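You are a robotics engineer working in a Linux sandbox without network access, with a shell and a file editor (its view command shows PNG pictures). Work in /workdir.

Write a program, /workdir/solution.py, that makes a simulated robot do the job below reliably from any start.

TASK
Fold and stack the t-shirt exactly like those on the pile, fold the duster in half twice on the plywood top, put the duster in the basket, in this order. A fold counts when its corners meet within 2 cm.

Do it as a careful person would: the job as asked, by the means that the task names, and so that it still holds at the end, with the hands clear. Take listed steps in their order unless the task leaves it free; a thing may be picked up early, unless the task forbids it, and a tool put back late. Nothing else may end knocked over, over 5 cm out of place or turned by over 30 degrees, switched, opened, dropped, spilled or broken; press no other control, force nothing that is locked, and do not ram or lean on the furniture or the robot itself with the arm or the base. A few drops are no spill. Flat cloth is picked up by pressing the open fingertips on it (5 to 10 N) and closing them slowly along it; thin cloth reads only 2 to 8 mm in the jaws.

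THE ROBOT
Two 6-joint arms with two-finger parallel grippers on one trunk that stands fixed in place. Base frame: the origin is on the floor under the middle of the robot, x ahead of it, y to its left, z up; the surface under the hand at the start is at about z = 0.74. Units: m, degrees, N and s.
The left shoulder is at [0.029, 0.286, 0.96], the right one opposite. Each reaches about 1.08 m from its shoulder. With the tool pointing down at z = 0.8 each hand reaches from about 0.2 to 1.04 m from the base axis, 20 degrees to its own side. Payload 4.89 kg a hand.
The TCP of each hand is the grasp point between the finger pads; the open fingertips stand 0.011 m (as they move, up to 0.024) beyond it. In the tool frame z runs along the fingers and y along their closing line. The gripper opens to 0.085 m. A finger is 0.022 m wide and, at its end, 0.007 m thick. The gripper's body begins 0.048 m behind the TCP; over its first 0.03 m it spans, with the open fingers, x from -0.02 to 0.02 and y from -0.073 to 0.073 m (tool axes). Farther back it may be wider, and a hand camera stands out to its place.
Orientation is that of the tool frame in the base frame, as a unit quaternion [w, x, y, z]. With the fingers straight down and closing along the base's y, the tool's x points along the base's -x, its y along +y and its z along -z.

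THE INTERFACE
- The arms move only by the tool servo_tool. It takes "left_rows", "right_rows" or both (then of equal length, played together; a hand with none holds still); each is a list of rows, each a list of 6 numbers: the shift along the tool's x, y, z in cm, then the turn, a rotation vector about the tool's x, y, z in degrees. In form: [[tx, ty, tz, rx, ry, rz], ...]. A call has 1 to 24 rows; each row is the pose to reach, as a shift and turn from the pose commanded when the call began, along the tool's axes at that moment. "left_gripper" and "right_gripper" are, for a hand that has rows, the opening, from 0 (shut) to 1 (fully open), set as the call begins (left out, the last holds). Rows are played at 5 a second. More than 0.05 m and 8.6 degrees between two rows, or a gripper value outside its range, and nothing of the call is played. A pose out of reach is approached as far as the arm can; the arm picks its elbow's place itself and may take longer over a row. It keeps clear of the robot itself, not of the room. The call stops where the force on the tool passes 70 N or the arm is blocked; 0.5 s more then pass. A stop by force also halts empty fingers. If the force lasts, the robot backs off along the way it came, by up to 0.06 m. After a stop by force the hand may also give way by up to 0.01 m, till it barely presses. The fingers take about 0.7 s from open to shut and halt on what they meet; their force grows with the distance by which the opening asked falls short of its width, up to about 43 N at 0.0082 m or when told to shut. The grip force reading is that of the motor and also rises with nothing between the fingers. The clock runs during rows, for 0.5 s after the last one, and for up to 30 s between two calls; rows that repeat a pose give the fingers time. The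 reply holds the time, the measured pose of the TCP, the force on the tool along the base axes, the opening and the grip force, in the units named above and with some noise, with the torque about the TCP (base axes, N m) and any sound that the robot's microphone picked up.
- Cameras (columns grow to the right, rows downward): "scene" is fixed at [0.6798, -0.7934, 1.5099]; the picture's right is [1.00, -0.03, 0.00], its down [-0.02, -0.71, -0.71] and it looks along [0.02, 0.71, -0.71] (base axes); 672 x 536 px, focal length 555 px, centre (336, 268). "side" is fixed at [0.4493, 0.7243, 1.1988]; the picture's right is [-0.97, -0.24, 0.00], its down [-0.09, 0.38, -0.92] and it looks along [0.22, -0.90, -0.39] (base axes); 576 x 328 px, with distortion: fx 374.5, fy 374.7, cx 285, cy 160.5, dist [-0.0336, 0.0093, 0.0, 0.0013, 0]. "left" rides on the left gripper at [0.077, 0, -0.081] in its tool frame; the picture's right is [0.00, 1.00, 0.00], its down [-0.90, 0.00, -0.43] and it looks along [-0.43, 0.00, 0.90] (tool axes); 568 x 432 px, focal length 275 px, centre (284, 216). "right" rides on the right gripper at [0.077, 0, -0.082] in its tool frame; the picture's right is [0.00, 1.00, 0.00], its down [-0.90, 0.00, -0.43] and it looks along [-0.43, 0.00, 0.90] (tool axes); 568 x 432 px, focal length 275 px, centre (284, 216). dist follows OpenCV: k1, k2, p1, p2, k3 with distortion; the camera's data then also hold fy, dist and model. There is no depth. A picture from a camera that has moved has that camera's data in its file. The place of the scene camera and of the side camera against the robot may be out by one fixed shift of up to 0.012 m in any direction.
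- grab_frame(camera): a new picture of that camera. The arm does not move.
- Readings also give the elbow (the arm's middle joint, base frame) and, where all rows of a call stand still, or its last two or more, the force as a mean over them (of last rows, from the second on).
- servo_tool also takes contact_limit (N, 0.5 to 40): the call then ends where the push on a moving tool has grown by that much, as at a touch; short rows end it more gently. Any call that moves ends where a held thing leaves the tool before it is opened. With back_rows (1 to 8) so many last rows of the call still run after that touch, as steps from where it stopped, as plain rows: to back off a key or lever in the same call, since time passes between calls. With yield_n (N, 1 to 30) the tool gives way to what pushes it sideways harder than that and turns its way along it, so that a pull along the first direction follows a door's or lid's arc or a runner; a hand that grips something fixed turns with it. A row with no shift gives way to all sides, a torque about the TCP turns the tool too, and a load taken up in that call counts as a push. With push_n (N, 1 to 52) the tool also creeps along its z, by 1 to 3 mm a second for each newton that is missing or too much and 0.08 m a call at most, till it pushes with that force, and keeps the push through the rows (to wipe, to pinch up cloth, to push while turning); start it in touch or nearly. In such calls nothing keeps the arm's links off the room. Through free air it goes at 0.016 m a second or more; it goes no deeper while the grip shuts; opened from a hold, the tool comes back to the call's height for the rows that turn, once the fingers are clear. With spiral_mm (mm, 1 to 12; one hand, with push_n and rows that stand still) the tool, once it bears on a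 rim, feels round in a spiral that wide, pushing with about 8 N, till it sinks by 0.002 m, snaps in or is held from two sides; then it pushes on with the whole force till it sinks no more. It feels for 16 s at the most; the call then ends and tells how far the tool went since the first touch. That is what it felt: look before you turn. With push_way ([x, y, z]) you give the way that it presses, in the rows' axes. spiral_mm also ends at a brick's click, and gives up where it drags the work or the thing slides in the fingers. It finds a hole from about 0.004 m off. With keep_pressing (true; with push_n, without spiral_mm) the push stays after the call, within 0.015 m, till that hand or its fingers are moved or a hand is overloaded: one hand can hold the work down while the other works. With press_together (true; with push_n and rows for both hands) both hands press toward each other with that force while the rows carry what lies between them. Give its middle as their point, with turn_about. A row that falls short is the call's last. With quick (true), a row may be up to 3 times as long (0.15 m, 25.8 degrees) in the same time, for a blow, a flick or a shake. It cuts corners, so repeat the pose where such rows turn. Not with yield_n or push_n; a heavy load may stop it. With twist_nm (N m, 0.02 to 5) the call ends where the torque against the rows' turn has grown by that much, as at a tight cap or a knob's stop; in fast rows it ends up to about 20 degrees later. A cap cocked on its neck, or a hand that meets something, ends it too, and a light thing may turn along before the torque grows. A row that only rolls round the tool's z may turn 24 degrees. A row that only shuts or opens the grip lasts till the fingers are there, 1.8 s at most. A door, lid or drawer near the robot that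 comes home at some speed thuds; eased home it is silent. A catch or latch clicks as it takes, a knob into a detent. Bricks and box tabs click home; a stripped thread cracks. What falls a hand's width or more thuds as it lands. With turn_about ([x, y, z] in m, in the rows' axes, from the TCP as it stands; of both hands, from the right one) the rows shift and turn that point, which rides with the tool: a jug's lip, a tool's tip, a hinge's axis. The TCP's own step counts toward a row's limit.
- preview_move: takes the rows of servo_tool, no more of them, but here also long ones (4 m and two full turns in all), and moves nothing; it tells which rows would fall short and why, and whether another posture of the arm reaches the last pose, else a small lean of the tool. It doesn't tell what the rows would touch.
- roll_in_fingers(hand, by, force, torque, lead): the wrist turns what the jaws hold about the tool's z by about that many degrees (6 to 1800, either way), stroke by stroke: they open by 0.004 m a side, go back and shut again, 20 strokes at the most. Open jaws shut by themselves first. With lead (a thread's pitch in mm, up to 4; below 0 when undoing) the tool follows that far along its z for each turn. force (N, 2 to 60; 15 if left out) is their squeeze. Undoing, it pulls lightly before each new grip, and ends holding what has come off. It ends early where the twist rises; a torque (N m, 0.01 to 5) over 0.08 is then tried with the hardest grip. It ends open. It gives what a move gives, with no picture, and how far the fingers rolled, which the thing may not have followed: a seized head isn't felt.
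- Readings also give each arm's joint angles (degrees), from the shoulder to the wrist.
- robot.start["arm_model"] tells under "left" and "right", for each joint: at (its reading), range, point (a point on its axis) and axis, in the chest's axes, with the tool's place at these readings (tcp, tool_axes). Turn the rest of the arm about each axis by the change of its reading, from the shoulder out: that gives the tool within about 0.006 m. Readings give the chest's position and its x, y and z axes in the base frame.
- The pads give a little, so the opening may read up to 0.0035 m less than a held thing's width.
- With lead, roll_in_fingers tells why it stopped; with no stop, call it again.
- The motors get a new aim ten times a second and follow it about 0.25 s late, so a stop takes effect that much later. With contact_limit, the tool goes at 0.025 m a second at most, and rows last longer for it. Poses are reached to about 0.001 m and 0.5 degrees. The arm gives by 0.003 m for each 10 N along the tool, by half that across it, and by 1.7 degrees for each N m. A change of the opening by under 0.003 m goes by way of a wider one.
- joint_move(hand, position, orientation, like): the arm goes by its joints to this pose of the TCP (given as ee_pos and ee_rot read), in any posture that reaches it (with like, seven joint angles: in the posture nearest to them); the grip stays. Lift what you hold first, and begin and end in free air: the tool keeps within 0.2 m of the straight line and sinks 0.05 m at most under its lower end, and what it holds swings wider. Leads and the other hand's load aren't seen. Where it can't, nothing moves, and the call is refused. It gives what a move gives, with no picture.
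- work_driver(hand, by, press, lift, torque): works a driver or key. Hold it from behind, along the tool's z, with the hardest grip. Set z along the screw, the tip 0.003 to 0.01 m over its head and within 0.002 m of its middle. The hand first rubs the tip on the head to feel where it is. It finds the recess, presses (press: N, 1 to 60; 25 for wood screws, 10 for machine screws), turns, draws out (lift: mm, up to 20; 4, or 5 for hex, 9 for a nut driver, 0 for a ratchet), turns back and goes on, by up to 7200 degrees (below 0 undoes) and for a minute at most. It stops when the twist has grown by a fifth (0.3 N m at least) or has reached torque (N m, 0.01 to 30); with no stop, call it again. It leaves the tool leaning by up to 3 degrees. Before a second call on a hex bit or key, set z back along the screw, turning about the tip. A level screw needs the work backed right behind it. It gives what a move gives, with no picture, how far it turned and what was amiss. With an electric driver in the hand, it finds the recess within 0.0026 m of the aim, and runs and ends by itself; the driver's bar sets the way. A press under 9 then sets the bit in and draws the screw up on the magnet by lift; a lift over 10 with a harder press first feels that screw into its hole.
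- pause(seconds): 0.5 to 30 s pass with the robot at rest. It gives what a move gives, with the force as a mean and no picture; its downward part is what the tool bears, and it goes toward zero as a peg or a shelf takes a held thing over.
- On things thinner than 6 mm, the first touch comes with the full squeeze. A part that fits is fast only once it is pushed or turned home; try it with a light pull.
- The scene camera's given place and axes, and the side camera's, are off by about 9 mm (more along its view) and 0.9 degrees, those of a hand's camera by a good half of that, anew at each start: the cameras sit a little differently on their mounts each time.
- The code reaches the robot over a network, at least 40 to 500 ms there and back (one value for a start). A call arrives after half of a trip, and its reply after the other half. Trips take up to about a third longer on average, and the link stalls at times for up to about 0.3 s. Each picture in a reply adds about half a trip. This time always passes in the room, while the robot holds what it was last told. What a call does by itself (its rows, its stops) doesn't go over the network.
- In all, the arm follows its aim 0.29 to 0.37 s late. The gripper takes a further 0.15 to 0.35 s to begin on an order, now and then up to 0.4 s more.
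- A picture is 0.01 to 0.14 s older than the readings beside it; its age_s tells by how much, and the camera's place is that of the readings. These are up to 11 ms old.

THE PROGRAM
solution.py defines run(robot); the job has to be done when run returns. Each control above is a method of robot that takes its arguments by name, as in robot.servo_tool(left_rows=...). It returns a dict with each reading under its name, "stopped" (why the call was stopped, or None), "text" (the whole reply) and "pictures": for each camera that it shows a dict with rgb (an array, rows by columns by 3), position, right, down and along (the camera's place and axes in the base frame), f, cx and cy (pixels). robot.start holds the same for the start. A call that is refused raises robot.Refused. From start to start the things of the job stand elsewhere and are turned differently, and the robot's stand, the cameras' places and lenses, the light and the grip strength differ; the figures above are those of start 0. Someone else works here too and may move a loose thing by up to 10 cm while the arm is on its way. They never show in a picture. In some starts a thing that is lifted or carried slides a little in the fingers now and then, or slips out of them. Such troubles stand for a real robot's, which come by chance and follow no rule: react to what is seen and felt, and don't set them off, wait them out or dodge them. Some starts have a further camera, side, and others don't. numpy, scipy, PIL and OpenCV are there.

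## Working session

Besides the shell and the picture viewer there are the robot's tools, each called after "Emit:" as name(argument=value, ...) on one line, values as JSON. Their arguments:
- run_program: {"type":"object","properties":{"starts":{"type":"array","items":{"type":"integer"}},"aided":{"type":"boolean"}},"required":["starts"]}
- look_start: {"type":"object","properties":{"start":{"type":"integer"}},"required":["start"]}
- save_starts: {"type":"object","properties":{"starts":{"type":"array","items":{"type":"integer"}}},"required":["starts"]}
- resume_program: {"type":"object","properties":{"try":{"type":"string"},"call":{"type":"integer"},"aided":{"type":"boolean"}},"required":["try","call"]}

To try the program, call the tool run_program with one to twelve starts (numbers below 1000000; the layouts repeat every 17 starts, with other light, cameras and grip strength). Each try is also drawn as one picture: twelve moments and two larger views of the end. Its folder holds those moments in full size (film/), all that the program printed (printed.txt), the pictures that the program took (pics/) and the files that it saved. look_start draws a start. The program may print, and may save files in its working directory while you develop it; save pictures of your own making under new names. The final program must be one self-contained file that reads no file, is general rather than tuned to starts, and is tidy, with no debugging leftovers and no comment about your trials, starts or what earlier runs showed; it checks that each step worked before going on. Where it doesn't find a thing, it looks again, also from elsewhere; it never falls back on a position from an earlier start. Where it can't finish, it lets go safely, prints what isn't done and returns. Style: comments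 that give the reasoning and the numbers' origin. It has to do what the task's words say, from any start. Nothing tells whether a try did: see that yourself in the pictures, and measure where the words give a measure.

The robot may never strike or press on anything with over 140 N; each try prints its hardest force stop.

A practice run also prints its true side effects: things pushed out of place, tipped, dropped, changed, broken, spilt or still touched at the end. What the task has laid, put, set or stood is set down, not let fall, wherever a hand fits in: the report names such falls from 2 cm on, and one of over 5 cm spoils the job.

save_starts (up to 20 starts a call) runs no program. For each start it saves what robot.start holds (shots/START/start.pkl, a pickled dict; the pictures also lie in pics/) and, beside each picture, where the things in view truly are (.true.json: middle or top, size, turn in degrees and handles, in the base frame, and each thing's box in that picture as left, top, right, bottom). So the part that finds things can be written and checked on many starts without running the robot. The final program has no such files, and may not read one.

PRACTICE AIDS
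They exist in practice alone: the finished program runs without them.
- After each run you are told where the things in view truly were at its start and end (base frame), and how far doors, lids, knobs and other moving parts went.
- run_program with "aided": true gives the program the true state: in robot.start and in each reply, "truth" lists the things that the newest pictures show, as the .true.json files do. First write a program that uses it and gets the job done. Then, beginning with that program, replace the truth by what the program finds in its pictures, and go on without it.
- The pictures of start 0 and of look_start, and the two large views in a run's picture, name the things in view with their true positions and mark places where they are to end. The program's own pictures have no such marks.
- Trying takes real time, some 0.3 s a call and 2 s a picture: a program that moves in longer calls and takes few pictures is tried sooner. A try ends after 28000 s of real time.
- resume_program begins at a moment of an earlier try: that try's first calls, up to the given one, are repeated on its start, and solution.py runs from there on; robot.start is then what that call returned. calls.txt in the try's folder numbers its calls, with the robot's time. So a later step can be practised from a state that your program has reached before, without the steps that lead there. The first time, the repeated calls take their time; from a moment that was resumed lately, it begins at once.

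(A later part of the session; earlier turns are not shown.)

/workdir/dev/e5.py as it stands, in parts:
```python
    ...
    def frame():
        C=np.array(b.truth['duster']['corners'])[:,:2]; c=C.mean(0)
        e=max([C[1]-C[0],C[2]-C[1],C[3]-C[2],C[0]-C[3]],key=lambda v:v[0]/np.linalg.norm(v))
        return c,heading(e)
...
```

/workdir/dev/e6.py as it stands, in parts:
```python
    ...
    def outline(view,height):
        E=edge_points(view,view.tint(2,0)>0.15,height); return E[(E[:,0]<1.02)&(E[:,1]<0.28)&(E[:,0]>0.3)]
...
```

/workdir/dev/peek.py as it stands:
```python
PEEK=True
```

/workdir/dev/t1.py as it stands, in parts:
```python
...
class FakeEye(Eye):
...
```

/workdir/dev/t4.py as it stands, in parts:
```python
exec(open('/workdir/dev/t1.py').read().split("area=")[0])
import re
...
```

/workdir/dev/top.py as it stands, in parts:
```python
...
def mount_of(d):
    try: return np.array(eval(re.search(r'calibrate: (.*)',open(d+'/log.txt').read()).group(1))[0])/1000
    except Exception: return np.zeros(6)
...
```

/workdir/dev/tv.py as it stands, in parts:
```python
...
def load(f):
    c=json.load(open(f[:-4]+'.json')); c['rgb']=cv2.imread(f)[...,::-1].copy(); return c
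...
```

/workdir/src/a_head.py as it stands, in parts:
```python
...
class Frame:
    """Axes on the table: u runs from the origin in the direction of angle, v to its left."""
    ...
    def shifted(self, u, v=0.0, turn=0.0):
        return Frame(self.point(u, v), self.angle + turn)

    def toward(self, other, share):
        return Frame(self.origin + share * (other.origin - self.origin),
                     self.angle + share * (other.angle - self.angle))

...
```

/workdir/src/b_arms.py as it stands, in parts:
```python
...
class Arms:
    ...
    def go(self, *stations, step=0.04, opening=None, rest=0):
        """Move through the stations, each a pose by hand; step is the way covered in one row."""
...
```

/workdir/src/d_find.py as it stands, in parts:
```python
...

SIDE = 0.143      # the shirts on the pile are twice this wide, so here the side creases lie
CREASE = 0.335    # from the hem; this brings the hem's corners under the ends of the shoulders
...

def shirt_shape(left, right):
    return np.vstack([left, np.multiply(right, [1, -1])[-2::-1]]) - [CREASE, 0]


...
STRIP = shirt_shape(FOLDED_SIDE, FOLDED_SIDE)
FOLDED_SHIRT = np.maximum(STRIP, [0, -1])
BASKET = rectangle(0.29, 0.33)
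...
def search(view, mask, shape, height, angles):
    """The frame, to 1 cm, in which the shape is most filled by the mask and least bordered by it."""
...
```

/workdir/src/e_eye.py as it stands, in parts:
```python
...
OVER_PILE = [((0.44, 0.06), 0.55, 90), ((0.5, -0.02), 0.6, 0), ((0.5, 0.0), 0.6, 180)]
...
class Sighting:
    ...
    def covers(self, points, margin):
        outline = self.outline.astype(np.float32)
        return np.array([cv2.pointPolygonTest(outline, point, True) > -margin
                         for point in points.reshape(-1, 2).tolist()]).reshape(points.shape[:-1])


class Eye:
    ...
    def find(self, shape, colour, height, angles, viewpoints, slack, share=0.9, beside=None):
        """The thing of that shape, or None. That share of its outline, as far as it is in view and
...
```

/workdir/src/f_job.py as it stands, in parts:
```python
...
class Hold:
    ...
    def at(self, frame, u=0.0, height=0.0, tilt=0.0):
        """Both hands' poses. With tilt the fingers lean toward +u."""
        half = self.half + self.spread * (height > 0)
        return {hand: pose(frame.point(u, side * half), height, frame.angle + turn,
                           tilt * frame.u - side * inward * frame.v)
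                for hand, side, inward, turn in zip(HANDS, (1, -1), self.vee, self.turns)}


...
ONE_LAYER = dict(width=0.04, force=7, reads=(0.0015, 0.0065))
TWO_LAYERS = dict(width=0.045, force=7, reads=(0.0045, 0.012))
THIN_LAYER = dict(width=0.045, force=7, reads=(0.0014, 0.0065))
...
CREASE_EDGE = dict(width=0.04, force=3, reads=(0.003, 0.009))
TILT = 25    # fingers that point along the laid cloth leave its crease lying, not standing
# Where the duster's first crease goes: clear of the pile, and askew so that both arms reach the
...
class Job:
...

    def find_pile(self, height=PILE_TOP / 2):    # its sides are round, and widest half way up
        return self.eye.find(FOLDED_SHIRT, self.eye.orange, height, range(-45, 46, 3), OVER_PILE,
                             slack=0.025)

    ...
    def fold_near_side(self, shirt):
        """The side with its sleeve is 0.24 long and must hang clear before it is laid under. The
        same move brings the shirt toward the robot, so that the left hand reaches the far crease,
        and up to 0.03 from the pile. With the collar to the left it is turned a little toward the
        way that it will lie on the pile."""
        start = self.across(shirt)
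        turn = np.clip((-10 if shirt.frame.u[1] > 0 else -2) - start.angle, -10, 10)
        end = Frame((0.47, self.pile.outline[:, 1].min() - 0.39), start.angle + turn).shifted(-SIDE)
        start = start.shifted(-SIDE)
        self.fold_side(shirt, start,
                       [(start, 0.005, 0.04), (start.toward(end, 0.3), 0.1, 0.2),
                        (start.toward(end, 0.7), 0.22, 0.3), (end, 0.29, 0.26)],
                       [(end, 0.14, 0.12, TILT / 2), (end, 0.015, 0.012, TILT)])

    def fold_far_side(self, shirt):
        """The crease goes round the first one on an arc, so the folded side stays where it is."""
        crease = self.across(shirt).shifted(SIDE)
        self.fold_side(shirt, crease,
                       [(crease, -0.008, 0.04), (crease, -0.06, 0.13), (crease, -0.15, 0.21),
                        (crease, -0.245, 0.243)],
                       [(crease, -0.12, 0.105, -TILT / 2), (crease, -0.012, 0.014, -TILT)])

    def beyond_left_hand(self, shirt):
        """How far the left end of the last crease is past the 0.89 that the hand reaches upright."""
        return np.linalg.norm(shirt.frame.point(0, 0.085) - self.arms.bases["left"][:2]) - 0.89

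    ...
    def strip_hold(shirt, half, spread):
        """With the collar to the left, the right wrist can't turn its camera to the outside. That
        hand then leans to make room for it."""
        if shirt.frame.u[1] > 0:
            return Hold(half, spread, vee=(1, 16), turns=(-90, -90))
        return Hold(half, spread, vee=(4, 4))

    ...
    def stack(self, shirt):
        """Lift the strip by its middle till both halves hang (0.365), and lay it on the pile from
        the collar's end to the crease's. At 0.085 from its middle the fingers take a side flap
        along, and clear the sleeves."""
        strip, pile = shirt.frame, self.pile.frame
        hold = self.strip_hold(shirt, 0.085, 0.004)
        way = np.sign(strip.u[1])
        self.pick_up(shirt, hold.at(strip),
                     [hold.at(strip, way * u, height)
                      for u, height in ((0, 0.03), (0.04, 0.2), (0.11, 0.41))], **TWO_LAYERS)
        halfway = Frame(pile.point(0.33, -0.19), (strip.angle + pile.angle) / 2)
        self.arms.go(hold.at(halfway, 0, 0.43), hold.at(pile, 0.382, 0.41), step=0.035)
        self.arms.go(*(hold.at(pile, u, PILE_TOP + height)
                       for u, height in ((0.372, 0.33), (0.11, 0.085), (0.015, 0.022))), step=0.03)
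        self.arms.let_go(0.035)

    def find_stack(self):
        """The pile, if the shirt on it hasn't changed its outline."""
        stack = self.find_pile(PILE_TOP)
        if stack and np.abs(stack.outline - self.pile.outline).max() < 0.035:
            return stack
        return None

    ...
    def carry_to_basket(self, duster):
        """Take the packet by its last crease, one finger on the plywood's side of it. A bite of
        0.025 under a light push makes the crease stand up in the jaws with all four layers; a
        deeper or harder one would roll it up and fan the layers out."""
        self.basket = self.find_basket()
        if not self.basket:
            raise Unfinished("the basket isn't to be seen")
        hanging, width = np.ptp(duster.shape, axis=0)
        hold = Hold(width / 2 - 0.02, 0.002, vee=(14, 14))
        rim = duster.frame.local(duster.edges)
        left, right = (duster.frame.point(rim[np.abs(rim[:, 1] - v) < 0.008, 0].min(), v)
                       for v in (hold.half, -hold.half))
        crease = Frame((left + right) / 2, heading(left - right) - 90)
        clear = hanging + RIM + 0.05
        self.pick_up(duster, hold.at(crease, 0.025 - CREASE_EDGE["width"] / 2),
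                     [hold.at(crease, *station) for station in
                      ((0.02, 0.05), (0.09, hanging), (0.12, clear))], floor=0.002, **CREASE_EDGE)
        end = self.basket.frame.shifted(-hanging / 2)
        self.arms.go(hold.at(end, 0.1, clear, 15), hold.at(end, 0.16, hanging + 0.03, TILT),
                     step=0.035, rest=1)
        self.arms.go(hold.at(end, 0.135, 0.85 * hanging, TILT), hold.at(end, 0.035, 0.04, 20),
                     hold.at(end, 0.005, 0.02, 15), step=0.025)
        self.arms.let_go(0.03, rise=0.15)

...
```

View /workdir/tmp/m.png

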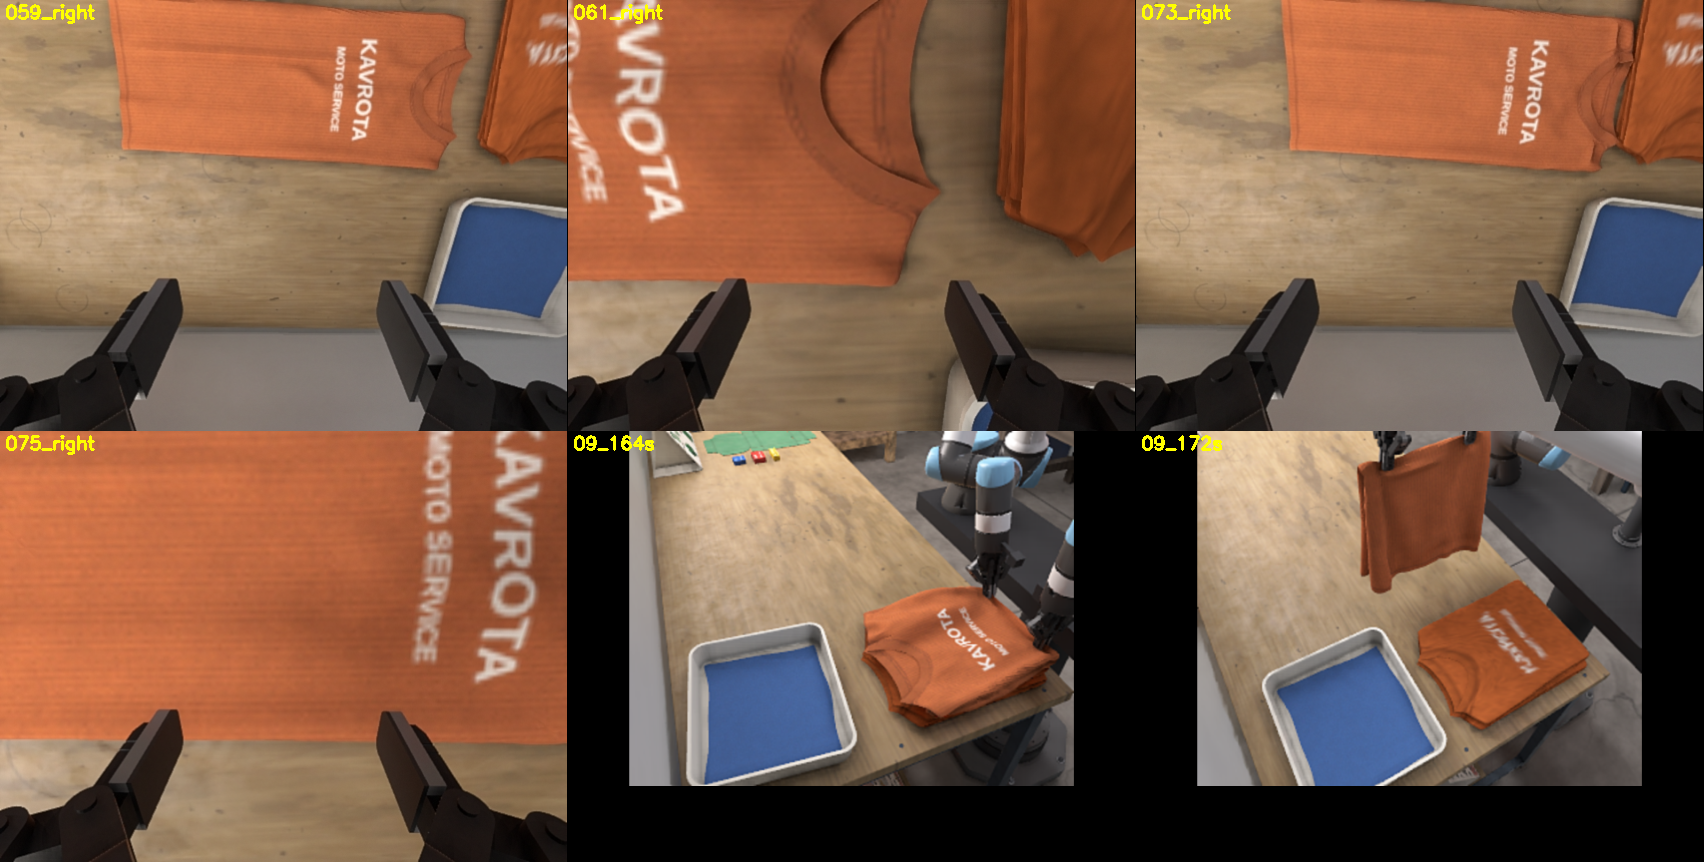

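```bash
cd /workdir && grep -hE 'stack/(go|pick_up/go)' runs/015_start4[58]/log.txt | sed -E 's/ F\[[^]]*\]//g' | cut -c1-130 | grep -v o0.08; python3 - <<'EOF'
p='src/d_find.py'; s=open(p).read()
old=s[s.index("SIDE = 0.143"):s.index("def shirt_shape")]
new='''PILE_SIDE = 0.143    # the shirts on the pile are twice this wide
SIDE = 0.131         # the side creases; they open out by 0.015 toward the ends while the shirt hangs
CREASE = 0.335       # from the hem; this brings the hem's corners under the ends of the shoulders
PILE_TOP = 0.04      # two folded shirts
RIM = 0.055          # the basket's height
NECK = [(0.688, 0.09), (0.70, 0.08), (0.686, 0.04), (0.681, 0.0)]
OPEN_SIDE = [(0, 0.248), (0.415, 0.249), (0.399, 0.297), (0.532, 0.381), (0.645, 0.211)] + NECK
FOLDED_SIDE = [(0, SIDE), (0.673, SIDE)] + NECK
PILED_SIDE = [(CREASE, PILE_SIDE), (0.669, PILE_SIDE)] + NECK


'''
s=s.replace(old,new).replace("FOLDED_SHIRT = np.maximum(STRIP, [0, -1])","FOLDED_SHIRT = shirt_shape(PILED_SIDE, PILED_SIDE)")
open(p,'w').write(s)
p='src/e_eye.py'; s=open(p).read()
s=s.replace('''        return np.array([cv2.pointPolygonTest(outline, point, True) > -margin
                         for point in points.reshape(-1, 2).tolist()]).reshape(points.shape[:-1])''','''        depths = [cv2.pointPolygonTest(outline, point, True)
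                  for point in points.reshape(-1, 2).tolist()]
        return np.reshape(depths, points.shape[:-1]) > -margin''')
open(p,'w').write(s)
p='src/f_job.py'; s=open(p).read()
s=s.replace("TWO_LAYERS = dict(width=0.045, force=7, reads=(0.0045, 0.012))","TWO_LAYERS = dict(width=0.06, force=7, reads=(0.0055, 0.014))")
s=s.replace('''    def find_pile(self, height=PILE_TOP / 2):    # its sides are round, and widest half way up
        return self.eye.find(FOLDED_SHIRT, self.eye.orange, height, range(-45, 46, 3), OVER_PILE,
                             slack=0.025)''','''    def find_pile(self, height=PILE_TOP / 2, slack=0.025):    # it is widest half way up
        return self.eye.find(FOLDED_SHIRT, self.eye.orange, height, range(-45, 46, 3), OVER_PILE,
                             slack)''')
s=s.replace("stack = self.find_pile(PILE_TOP)","stack = self.find_pile(PILE_TOP + 0.015, slack=0.035)")
s=s.replace("The side with its sleeve is 0.24 long","The side with its sleeve is 0.25 long").replace("and up to 0.03 from the pile.","and close up to the pile.")
s=s.replace("end = Frame((0.47, self.pile.outline[:, 1].min() - 0.39), start.angle + turn).shifted(-SIDE)","end = Frame((0.46, self.pile.outline[:, 1].min() - 0.37), start.angle + turn).shifted(-SIDE)")
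s=s.replace("(start.toward(end, 0.7), 0.22, 0.3), (end, 0.29, 0.26)]","(start.toward(end, 0.7), 0.23, 0.31), (end, 0.3, 0.27)]")
s=s.replace("[(end, 0.14, 0.12, TILT / 2)","[(end, 0.145, 0.125, TILT / 2)")
s=s.replace("(crease, -0.245, 0.243)],","(crease, -0.25, 0.245)],")
s=s.replace('''        hold = self.strip_hold(shirt, 0.085, 0.004)
''','''        hold = self.strip_hold(shirt, GRIP_V, 0.004)
''').replace("shirt.frame.point(0, 0.085)","shirt.frame.point(0, GRIP_V)")
s=s.replace('''        self.arms.go(*(hold.at(pile, u, PILE_TOP + height)
                       for u, height in ((0.372, 0.33), (0.11, 0.085), (0.015, 0.022))), step=0.03)''','''        pleat = TWO_LAYERS["width"] / 2 - 0.005
        self.arms.go(hold.at(pile, 0.372, PILE_TOP + 0.348 - pleat),
                     hold.at(pile, 0.095 + pleat, PILE_TOP + 0.085, LAY_TILT / 2),
                     hold.at(pile, pleat, PILE_TOP + 0.022, LAY_TILT), step=0.03)''')
s=s.replace("hold.at(crease, 0.025 - CREASE_EDGE","hold.at(crease, BITE - CREASE_EDGE")
s=s.replace("TILT = 25 ","GRIP_V, LAY_TILT, BITE = 0.085, 0, 0.025\nTILT = 25 ")
open(p,'w').write(s)
EOF
cat > dev/vary.py <<'EOF'

_run2=run
def run(robot):
    n=int(re.search(r'start(\d+)',os.getcwd()).group(1)); G=globals()
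    w,v,t,bite,f={0:(0.06,0.085,0,0.025,3),1:(0.06,0.075,15,0.02,3),2:(0.07,0.085,15,0.02,5),3:(0.055,0.095,10,0.025,2)}[n%4]
    TWO_LAYERS['width']=w; G.update(GRIP_V=v,LAY_TILT=t,BITE=bite); CREASE_EDGE['force']=f
    _run2(robot)
EOF
dev/build.sh dev/proxy.py dev/peek.py dev/watch.py dev/vary.py; for s in 1 2 0 7; do python3 dev/m7.py $s | grep -v '^#' | cut -c1-120; done
python3 - <<'EOF'
exec(open('/workdir/dev/t1.py').read().split("area=")[0])
import re
for s,p in ((44,'077'),(45,'095'),(46,'091'),(48,'092')):
    d=f'/workdir/runs/015_start{s}'; mt=eval(re.search(r'calibrate: (.*)',open(d+'/log.txt').read()).group(1))
    E=FakeEye(); E.mount=np.array(mt[0])/1000; E.orange_level=mt[1]; E.pics=[load(f'{d}/pics/{p}_right.png')]
    for h,sl in((0.04,0.025),(0.055,0.025),(0.055,0.035)):
        S=E.find(FOLDED_SHIRT,E.orange,h,range(-45,46,3),None,slack=sl); print(s,h,sl,S and (np.round(S.frame.origin,3),round(S.frame.angle,1)))
EOF
```

```text
#67 [1638s t=172.0] stack/pick_up/go | l [0.562, -0.19, 1.172] o0.0071 | r [0.384, -0.18, 1.174] o0.0072
#68 [1806s t=175.7] step/stack/go | l [0.629, 0.186, 1.172] o0.0059 | r [0.634, 0.005, 1.173] o0.0066
#69 [1961s t=180.3] step/stack/go | l [0.262, 0.181, 0.825] o0.0059 | r [0.268, -0.0, 0.826] o0.0066
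#65 [1871s t=154.7] stack/pick_up/go | l [0.576, -0.183, 1.171] o0.0068 | r [0.401, -0.169, 1.173] o0.0068
#66 [2077s t=159.2] step/stack/go | l [0.63, 0.184, 1.172] o0.0052 | r [0.632, 0.003, 1.174] o0.0062
#67 [2267s t=164.7] step/stack/go | l [0.264, 0.184, 0.825] o0.0047 | r [0.265, 0.002, 0.825] o0.0062
built
      !! pile left: w3 z0.817 [56, 35, 0, 116, 166, 110, 142.0] [-85, 17, 0, 148, 168, 65, 8.0]
      !! pile left: w3 z0.817 [56, 35, 0, 116, 166, 110, 142.0] [-85, 17, 0, 148, 168, 65, 8.0]
      !! arms: 0.019 w1-w3 [48, 66, 0, 28, 92, 88, -134.0] [-6, -9, 0, 146, 142, 90, -3.0]
      !! arms: 0.025 w1-w3 [49, 63, 0, 27, 90, 91, -133.0] [-6, -18, 0, 141, 127, 90, -3.0]
      !! arms: 0.025 w1-w3 [30, 11, 0, 98, 109, 90, -54.0] [-12, -4, 0, 100, 93, 91, -11.0]
      !! arms: 0.019 w1-w3 [48, 66, 0, 28, 92, 88, -134.0] [-6, -9, 0, 146, 142, 90, -3.0]
      !! arms: 0.025 w1-w3 [49, 63, 0, 27, 90, 91, -133.0] [-6, -18, 0, 141, 127, 90, -3.0]
      !! arms: 0.025 w1-w3 [30, 11, 0, 98, 109, 90, -54.0] [-12, -4, 0, 100, 93, 91, -11.0]
      !! arms: 0.019 w1-w3 [48, 66, 0, 28, 92, 88, -134.0] [-6, -9, 0, 146, 142, 90, -3.0]
      !! arms: 0.025 w1-w3 [49, 63, 0, 27, 90, 91, -133.0] [-6, -18, 0, 141, 127, 90, -3.0]
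      !! arms: 0.025 w1-w3 [30, 11, 0, 98, 109, 90, -54.0] [-12, -4, 0, 100, 93, 91, -11.0]
      !! arms: 0.019 w1-w3 [48, 66, 0, 28, 92, 88, -134.0] [-6, -9, 0, 146, 142, 90, -3.0]
      !! arms: 0.025 w1-w3 [49, 63, 0, 27, 90, 91, -133.0] [-6, -18, 0, 141, 127, 90, -3.0]
      !! arms: 0.025 w1-w3 [30, 11, 0, 98, 109, 90, -54.0] [-12, -4, 0, 100, 93, 91, -11.0]
stack the shirt: the fingers get no hold of the cloth
stack the shirt: the fingers get no hold of the cloth
stack the shirt: the fingers get no hold of the cloth
stack the shirt: the fingers get no hold of the cloth
Stopped: couldn't stack the shirt. Not done: fold and stack the t-shirt; fold the duster twice; put the duster in the ba
time 323 calls 168
      !! pile left: body z0.796 [50, 35, 0, 117, 171, 106, 128.0] [-93, 13, 0, 155, 172, 65, 8.0]
      !! range right: [-93.  13.   0. 155. 172.  65.   8.] [50, 35, 0, 117, 171, 106, 128.0] [-93, 13, 0, 155, 172, 65, 
      !! range right: [-93.  13.   0. 155. 172.  65.   8.] [50, 35, 0, 117, 171, 106, 128.0] [-93, 13, 0, 155, 172, 65, 
      !! pile left: body z0.793 [50, 35, 0, 117, 171, 106, 128.0] [-93, 13, 0, 155, 172, 65, 8.0]
      !! range right: [-93.   8.   0. 155. 167.  65.   8.] [50, 21, 0, 114, 154, 106, 128.0] [-93, -17, 0, 148, 134, 65,
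      !! pile left: body z0.808 [50, 21, 0, 114, 154, 106, 128.0] [-93, -17, 0, 148, 134, 65, 8.0]
stack the shirt: the fingers get no hold of the cloth
stack the shirt: the fingers get no hold of the cloth
stack the shirt: the fingers get no hold of the cloth
stack the shirt: the fingers get no hold of the cloth
Stopped: couldn't stack the shirt. Not done: fold and stack the t-shirt; fold the duster twice; put the duster in the ba
time 263 calls 144
      !! pile left: w3 z0.817 [56, 35, 0, 116, 167, 110, 140.0] [-86, 16, 0, 149, 168, 65, 8.0]
      !! pile left: w3 z0.817 [56, 35, 0, 116, 167, 110, 140.0] [-86, 16, 0, 149, 168, 65, 8.0]
      !! arms: 0.012 w1-upper [61, 67, 0, 27, 95, 92, 58.0] [-15, 19, 0, 110, 113, 93, -12.0]
      !! arms: 0.026 w1-upper [63, 64, 0, 27, 94, 97, 60.0] [-15, 14, 0, 105, 104, 93, -12.0]
      !! arms: 0.022 w1-upper [-7, -20, 0, 113, 93, 90, -7.0] [-15, 20, 0, 48, 59, 93, -15.0]
      !! arms: 0.011 w1-upper [61, 67, 0, 27, 95, 92, 58.0] [-15, 19, 0, 110, 113, 93, -12.0]
      !! arms: 0.026 w1-upper [63, 64, 0, 27, 94, 97, 59.0] [-15, 14, 0, 105, 104, 93, -12.0]
      !! arms: 0.022 w1-upper [-7, -20, 0, 113, 93, 90, -7.0] [-15, 20, 0, 48, 59, 93, -15.0]
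      !! arms: 0.011 w1-upper [61, 67, 0, 27, 95, 92, 58.0] [-15, 19, 0, 110, 113, 93, -12.0]
      !! arms: 0.026 w1-upper [63, 64, 0, 27, 94, 97, 59.0] [-15, 14, 0, 105, 104, 93, -12.0]
      !! arms: 0.022 w1-upper [-7, -20, 0, 113, 93, 90, -7.0] [-15, 20, 0, 48, 59, 93, -15.0]
      !! arms: 0.011 w1-upper [61, 67, 0, 27, 95, 92, 58.0] [-15, 19, 0, 110, 113, 93, -12.0]
      !! arms: 0.026 w1-upper [63, 64, 0, 27, 94, 97, 59.0] [-15, 14, 0, 105, 104, 93, -12.0]
      !! arms: 0.022 w1-upper [-7, -20, 0, 113, 93, 90, -7.0] [-15, 20, 0, 48, 59, 93, -15.0]
stack the shirt: the fingers get no hold of the cloth
stack the shirt: the fingers get no hold of the cloth
stack the shirt: the fingers get no hold of the cloth
stack the shirt: the fingers get no hold of the cloth
Stopped: couldn't stack the shirt. Not done: fold and stack the t-shirt; fold the duster twice; put the duster in the ba
time 267 calls 148
      !! pile left: w3 z0.817 [57, 35, 0, 116, 165, 110, 142.0] [-85, 17, 0, 147, 167, 65, 7.0]
      !! pile left: w3 z0.817 [57, 35, 0, 116, 165, 110, 142.0] [-85, 17, 0, 147, 167, 65, 7.0]
stack the shirt: the fingers get no hold of the cloth
stack the shirt: the fingers get no hold of the cloth
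stack the shirt: the fingers get no hold of the cloth
stack the shirt: the fingers get no hold of the cloth
Stopped: couldn't stack the shirt. Not done: fold and stack the t-shirt; fold the duster twice; put the duster in the ba
time 267 calls 148
44 0.04 0.025 None
44 0.055 0.025 (array([0.244, 0.087]), np.float64(-1.5))
44 0.055 0.035 (array([0.244, 0.087]), np.float64(-1.5))
45 0.04 0.025 None
45 0.055 0.025 (array([0.245, 0.088]), np.float64(-0.4))
45 0.055 0.035 (array([0.245, 0.088]), np.float64(-0.4))
46 0.04 0.025 None
46 0.055 0.025 None
46 0.055 0.035 None
48 0.04 0.025 None
48 0.055 0.025 (array([0.244, 0.092]), np.float64(-2.0))
48 0.055 0.035 (array([0.244, 0.092]), np.float64(-2.0))
```

```bash
cd /workdir && ls dev src && wc -l src/*.py && cat src/a_head.py src/b_arms.py
```

```text
dev:
brief.sh
build.sh
e1.py
e2.py
e3.py
e4.py
e5.py
e5_good_shirt.py
e6.py
lib0.py
lib1.py
m6.py
m7.py
mock.py
mont.py
ortho.py
peek.py
proxy.py
survey.py
t1.py
t2.py
t3.py
t4.py
top.py
tv.py
vary.py
watch.py

src:
a_head.py
b_arms.py
c_view.py
d_find.py
e_eye.py
f_job.py
   66 src/a_head.py
  172 src/b_arms.py
  109 src/c_view.py
  105 src/d_find.py
  140 src/e_eye.py
  328 src/f_job.py
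  920 total
"""Fold the t-shirt like those on the pile and stack it, fold the duster twice, put it in the basket.

Every fold is made the same way: both hands pinch the cloth on the line where the crease is to be,
lift that line until the part to be folded hangs, and lay the cloth down again with that part
underneath. The fingers thus only ever hold creases, and the corners fall together by themselves.
The shirt lies print up and those on the pile are folded to the back, so it is never turned over.

Units are metres, degrees and newtons, in the robot's base frame. Heights are above the table.
"""
from contextlib import suppress
from functools import partial

import cv2
import numpy as np
from scipy.optimize import least_squares
from scipy.spatial import cKDTree
from scipy.spatial.transform import Rotation

HANDS = ("left", "right")
TABLE = 0.74    # z of the plywood top; each pinch feels for the cloth, so "about" is enough
PLYWOOD = np.array([(0.24, 1.02), (-1.1, 0.27)])    # x and y of its part within the arms' reach


class Unfinished(Exception):
    """The job can't be taken further; the message says why."""


def unit(angle):
    return np.array([np.cos(np.radians(angle)), np.sin(np.radians(angle))])


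def heading(vector):
    return np.degrees(np.arctan2(vector[1], vector[0]))


def wrap(angle, period=360):
    return (angle + period / 2) % period - period / 2


def on_plywood(points):
    return np.all((points > PLYWOOD[:, 0]) & (points < PLYWOOD[:, 1]), axis=-1)


class Frame:
    """Axes on the table: u runs from the origin in the direction of angle, v to its left."""

    def __init__(self, origin, angle):
        self.origin, self.angle = np.array(origin, float), angle
        self.u, self.v = unit(angle), unit(angle + 90)

    def point(self, u, v=0.0):
        return self.origin + u * self.u + v * self.v

    def shifted(self, u, v=0.0, turn=0.0):
        return Frame(self.point(u, v), self.angle + turn)

    def toward(self, other, share):
        return Frame(self.origin + share * (other.origin - self.origin),
                     self.angle + share * (other.angle - self.angle))

    def local(self, points):
        return (np.asarray(points) - self.origin) @ np.array([self.u, self.v]).T

    def world(self, points):
        return self.origin + np.asarray(points) @ np.array([self.u, self.v])



# -------------------------------------------------------------------------------------------- arms
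# A pose is an array of six: x, y and height of the shut fingertips, the yaw, and how far the
# fingers lean toward +x and +y. At yaw 0 the jaws close along y and the camera is on the -x side.

TIP = 0.024       # the shut fingertips stand this far beyond the TCP
WIDEST = 0.085    # the jaws' full opening
EMPTY = 0.0012    # empty jaws read up to 0.0003, one thickness of cloth 0.0015
DOWN = Rotation.from_quat([0, 1, 0, 0])


class Interrupted(Exception):
    """A move ended early: the cloth left the fingers, or an arm met something or fell short."""


def pose(point, height, yaw=0.0, lean=(0.0, 0.0)):
    return np.array([point[0], point[1], height, yaw, lean[0], lean[1]], float)


def at_height(spot, height):
    return pose(spot, height, spot[3], spot[4:])


def leaning(lean):
    return Rotation.from_rotvec([lean[1], -lean[0], 0], degrees=True)


def tool_at(spot):
    """The TCP's position and rotation for a pose."""
    turn = leaning(spot[4:]) * Rotation.from_euler("z", spot[3], degrees=True) * DOWN
    return spot[:3] + [0, 0, TABLE] - turn.apply([0, 0, TIP]), turn


class Arms:
    """Moves the hands through poses.

    The robot counts rows from the pose last commanded, and a loaded arm stands off that pose. So
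    the commanded pose is kept here, and set to the readings only when the hand rests in free air.
    """

    def __init__(self, robot):
        self.robot, self.reply = robot, robot.start
        self.bases = {hand: np.add(robot.start["chest position"],
                                   robot.start["arm_model"][hand]["point"][0]) for hand in HANDS}
        self.at = {hand: self.measured(hand, 0.0) for hand in HANDS}
        self.holding = set()

    def opening(self, hand):
        return self.reply[hand + "_opening"]

    def force(self, hand):
        return np.array(self.reply.get(hand + "_mean force", self.reply[hand + "_ft_force"]))

    def measured(self, hand, near_yaw):
        turn = Rotation.from_quat(np.roll(self.reply[hand + "_ee_rot"], -1))
        fingers = turn.apply([0, 0, 1])
        lean = np.degrees(np.arccos(np.clip(-fingers[2], -1, 1))) * unit(heading(fingers))
        yaw = heading((leaning(lean).inv() * turn * DOWN.inv()).apply([1, 0, 0]))
        tip = self.reply[hand + "_ee_pos"] + TIP * fingers
        return pose(tip, tip[2] - TABLE, near_yaw + wrap(yaw - near_yaw), lean)

    def reaches(self, hand, spot):
        """Whether the arm gets to the pose with its elbow still a little bent.

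        The lengths are those of robot.start["arm_model"]: 0.242 from the TCP to the wrist, which is
        0.134 beside the arm's plane and 0.1 from the forearm's end. Upper arm and forearm span
        0.817 when straight.
        """
        place, turn = tool_at(spot)
        fingers = turn.apply([0, 0, 1])
        wrist = place - 0.242 * fingers - self.bases[hand]
        aside = np.degrees(np.arcsin(min(1, 0.134 / np.linalg.norm(wrist[:2]))))
        plane = heading(wrist) + (aside if hand == "left" else -aside)
        link = np.cross(fingers, [*unit(plane + 90), 0])
        end = wrist - 0.1 * link / np.linalg.norm(link)
        return np.hypot(end[:2] @ unit(plane), end[2]) < 0.795

    def outward(self, hand, point):
        return unit(heading(point[:2] - self.bases[hand][:2]))

    def within_reach(self, hand, spot):
        """The pose, with the fingers leaning outward as far as the arm needs to get there.

        If that helps, they lean only across their closing line, so that both tips land alike.
        """
        way, outward = unit(spot[3]), self.outward(hand, spot)
        way = np.sign(way @ outward) * way if abs(way @ outward) > 0.4 else outward
        for extra in range(40):
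            leant = spot + np.r_[np.zeros(4), extra * way]
            if self.reaches(hand, leant):
                break
        return leant

    def call(self, paths, opening=None, **options):
        """One call of servo_tool, with a list of poses for each hand that moves."""
        for hand, path in paths.items():
            place, turn = tool_at(self.at[hand])
            options[hand + "_rows"] = [
                [*(100 * turn.inv().apply(to - place)).tolist(),
                 *(turn.inv() * to_turn).as_rotvec(degrees=True).tolist()]
                for to, to_turn in map(tool_at, path)]
            if opening is not None:
                options[hand + "_gripper"] = opening / WIDEST
        self.reply = self.robot.servo_tool(**options)
        self.at.update({hand: path[-1] for hand, path in paths.items()})

    def go(self, *stations, step=0.04, opening=None, rest=0):
        """Move through the stations, each a pose by hand; step is the way covered in one row."""
        stations = [{hand: self.within_reach(hand, spot) for hand, spot in station.items()}
                    for station in stations]
        ways = {hand: np.array([self.at[hand]] + [station[hand] for station in stations])
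                for hand in stations[0]}
        legs = np.zeros(len(stations))
        for way in ways.values():    # a row may have 0.05 m and 8.6 degrees
            shifts = np.diff([tool_at(spot)[0] for spot in way], axis=0)
            legs = np.max([legs, np.linalg.norm(shifts, axis=1) / step,
                           np.linalg.norm(np.diff(way[:, 3:], axis=0), axis=1) / 7.5], axis=0)
        marks = np.r_[0, np.cumsum(legs + 1e-6)]
        shares = np.r_[0.5, np.ones(int(marks[-1])), 0.5]    # half rows start and stop it gently
        times = np.r_[np.cumsum(shares) / shares.sum(), np.ones(rest)] * marks[-1]
        for part in np.array_split(times, -(-len(times) // 24)):
            self.call({hand: np.column_stack([np.interp(part, marks, column) for column in way.T])
                       for hand, way in ways.items()}, opening)
            self.check(ways)

    def check(self, hands):
        """Raise Interrupted unless these hands have arrived and still hold their cloth."""
        now = {hand: self.measured(hand, self.at[hand][3]) for hand in hands}
        short = any(np.linalg.norm(now[hand][:3] - self.at[hand][:3]) > 0.015 for hand in hands)
        lost = sorted(hand for hand in self.holding if self.opening(hand) < EMPTY)
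        if short or self.reply["stopped"]:
            self.at.update(now)
        if lost:
            self.holding -= set(lost)
            raise Interrupted(f"the cloth slipped out of the {' and '.join(lost)} hand")
        if short:
            raise Interrupted(self.reply["stopped"] or "an arm fell short of its aim")

    def pinch(self, spots, width, floor=0.0, force=7):
        """Press the open fingertips on the cloth and shut them along it. Gives the openings."""
        spots = {hand: self.within_reach(hand, spot) for hand, spot in spots.items()}
        # A leaning finger, 0.022 wide, touches down earlier by its corner.
        near = {hand: at_height(spot, floor + 0.01 + 0.011 * unit(np.hypot(*spot[4:]))[1])
                for hand, spot in spots.items()}
        self.go({hand: at_height(spot, np.clip(self.at[hand][2], spot[2] + 0.02, spot[2] + 0.1))
                 for hand, spot in near.items()}, near, opening=width, rest=2)
        for hand in spots:
            if np.linalg.norm(self.force(hand)) < 2.5:
                self.at[hand] = np.r_[self.measured(hand, 0)[:3], self.at[hand][3:]]
        touch = {hand: at_height(spot, spot[2] - 0.007) for hand, spot in near.items()}
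        # The fingers take no cloth along unless they press with 5 N before they begin to shut.
        for rows in (4, 2, 2, 3):
            self.call({hand: [spot] * rows for hand, spot in touch.items()}, push_n=force)
            if all(self.force(hand)[2] > 0.72 * force for hand in spots):
                break
        for opening in (width / 2, 0.0):
            self.call({hand: [spot] * 2 for hand, spot in touch.items()}, opening, push_n=force)
        # The push has moved the commanded pose along the fingers; the arm gives 0.003 m per 10 N.
        for hand, spot in touch.items():
            fingers = tool_at(spot)[1].apply([0, 0, 1])
            depth = (self.measured(hand, 0)[:3] - spot[:3] - 0.0003 * self.force(hand)) @ fingers
            self.at[hand] = spot + np.r_[depth * fingers, 0, 0, 0]
        self.holding |= set(spots)
        return {hand: self.opening(hand) for hand in spots}

    def let_go(self, width, hands=HANDS, rise=0.12):
        """Open just enough to free the crease, which wider jaws would push about, and rise."""
        self.holding -= set(hands)
        self.go({hand: self.at[hand] for hand in hands}, opening=width, rest=1)
        self.go({hand: at_height(self.at[hand], self.at[hand][2] + rise) for hand in hands},
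                step=0.035)
```

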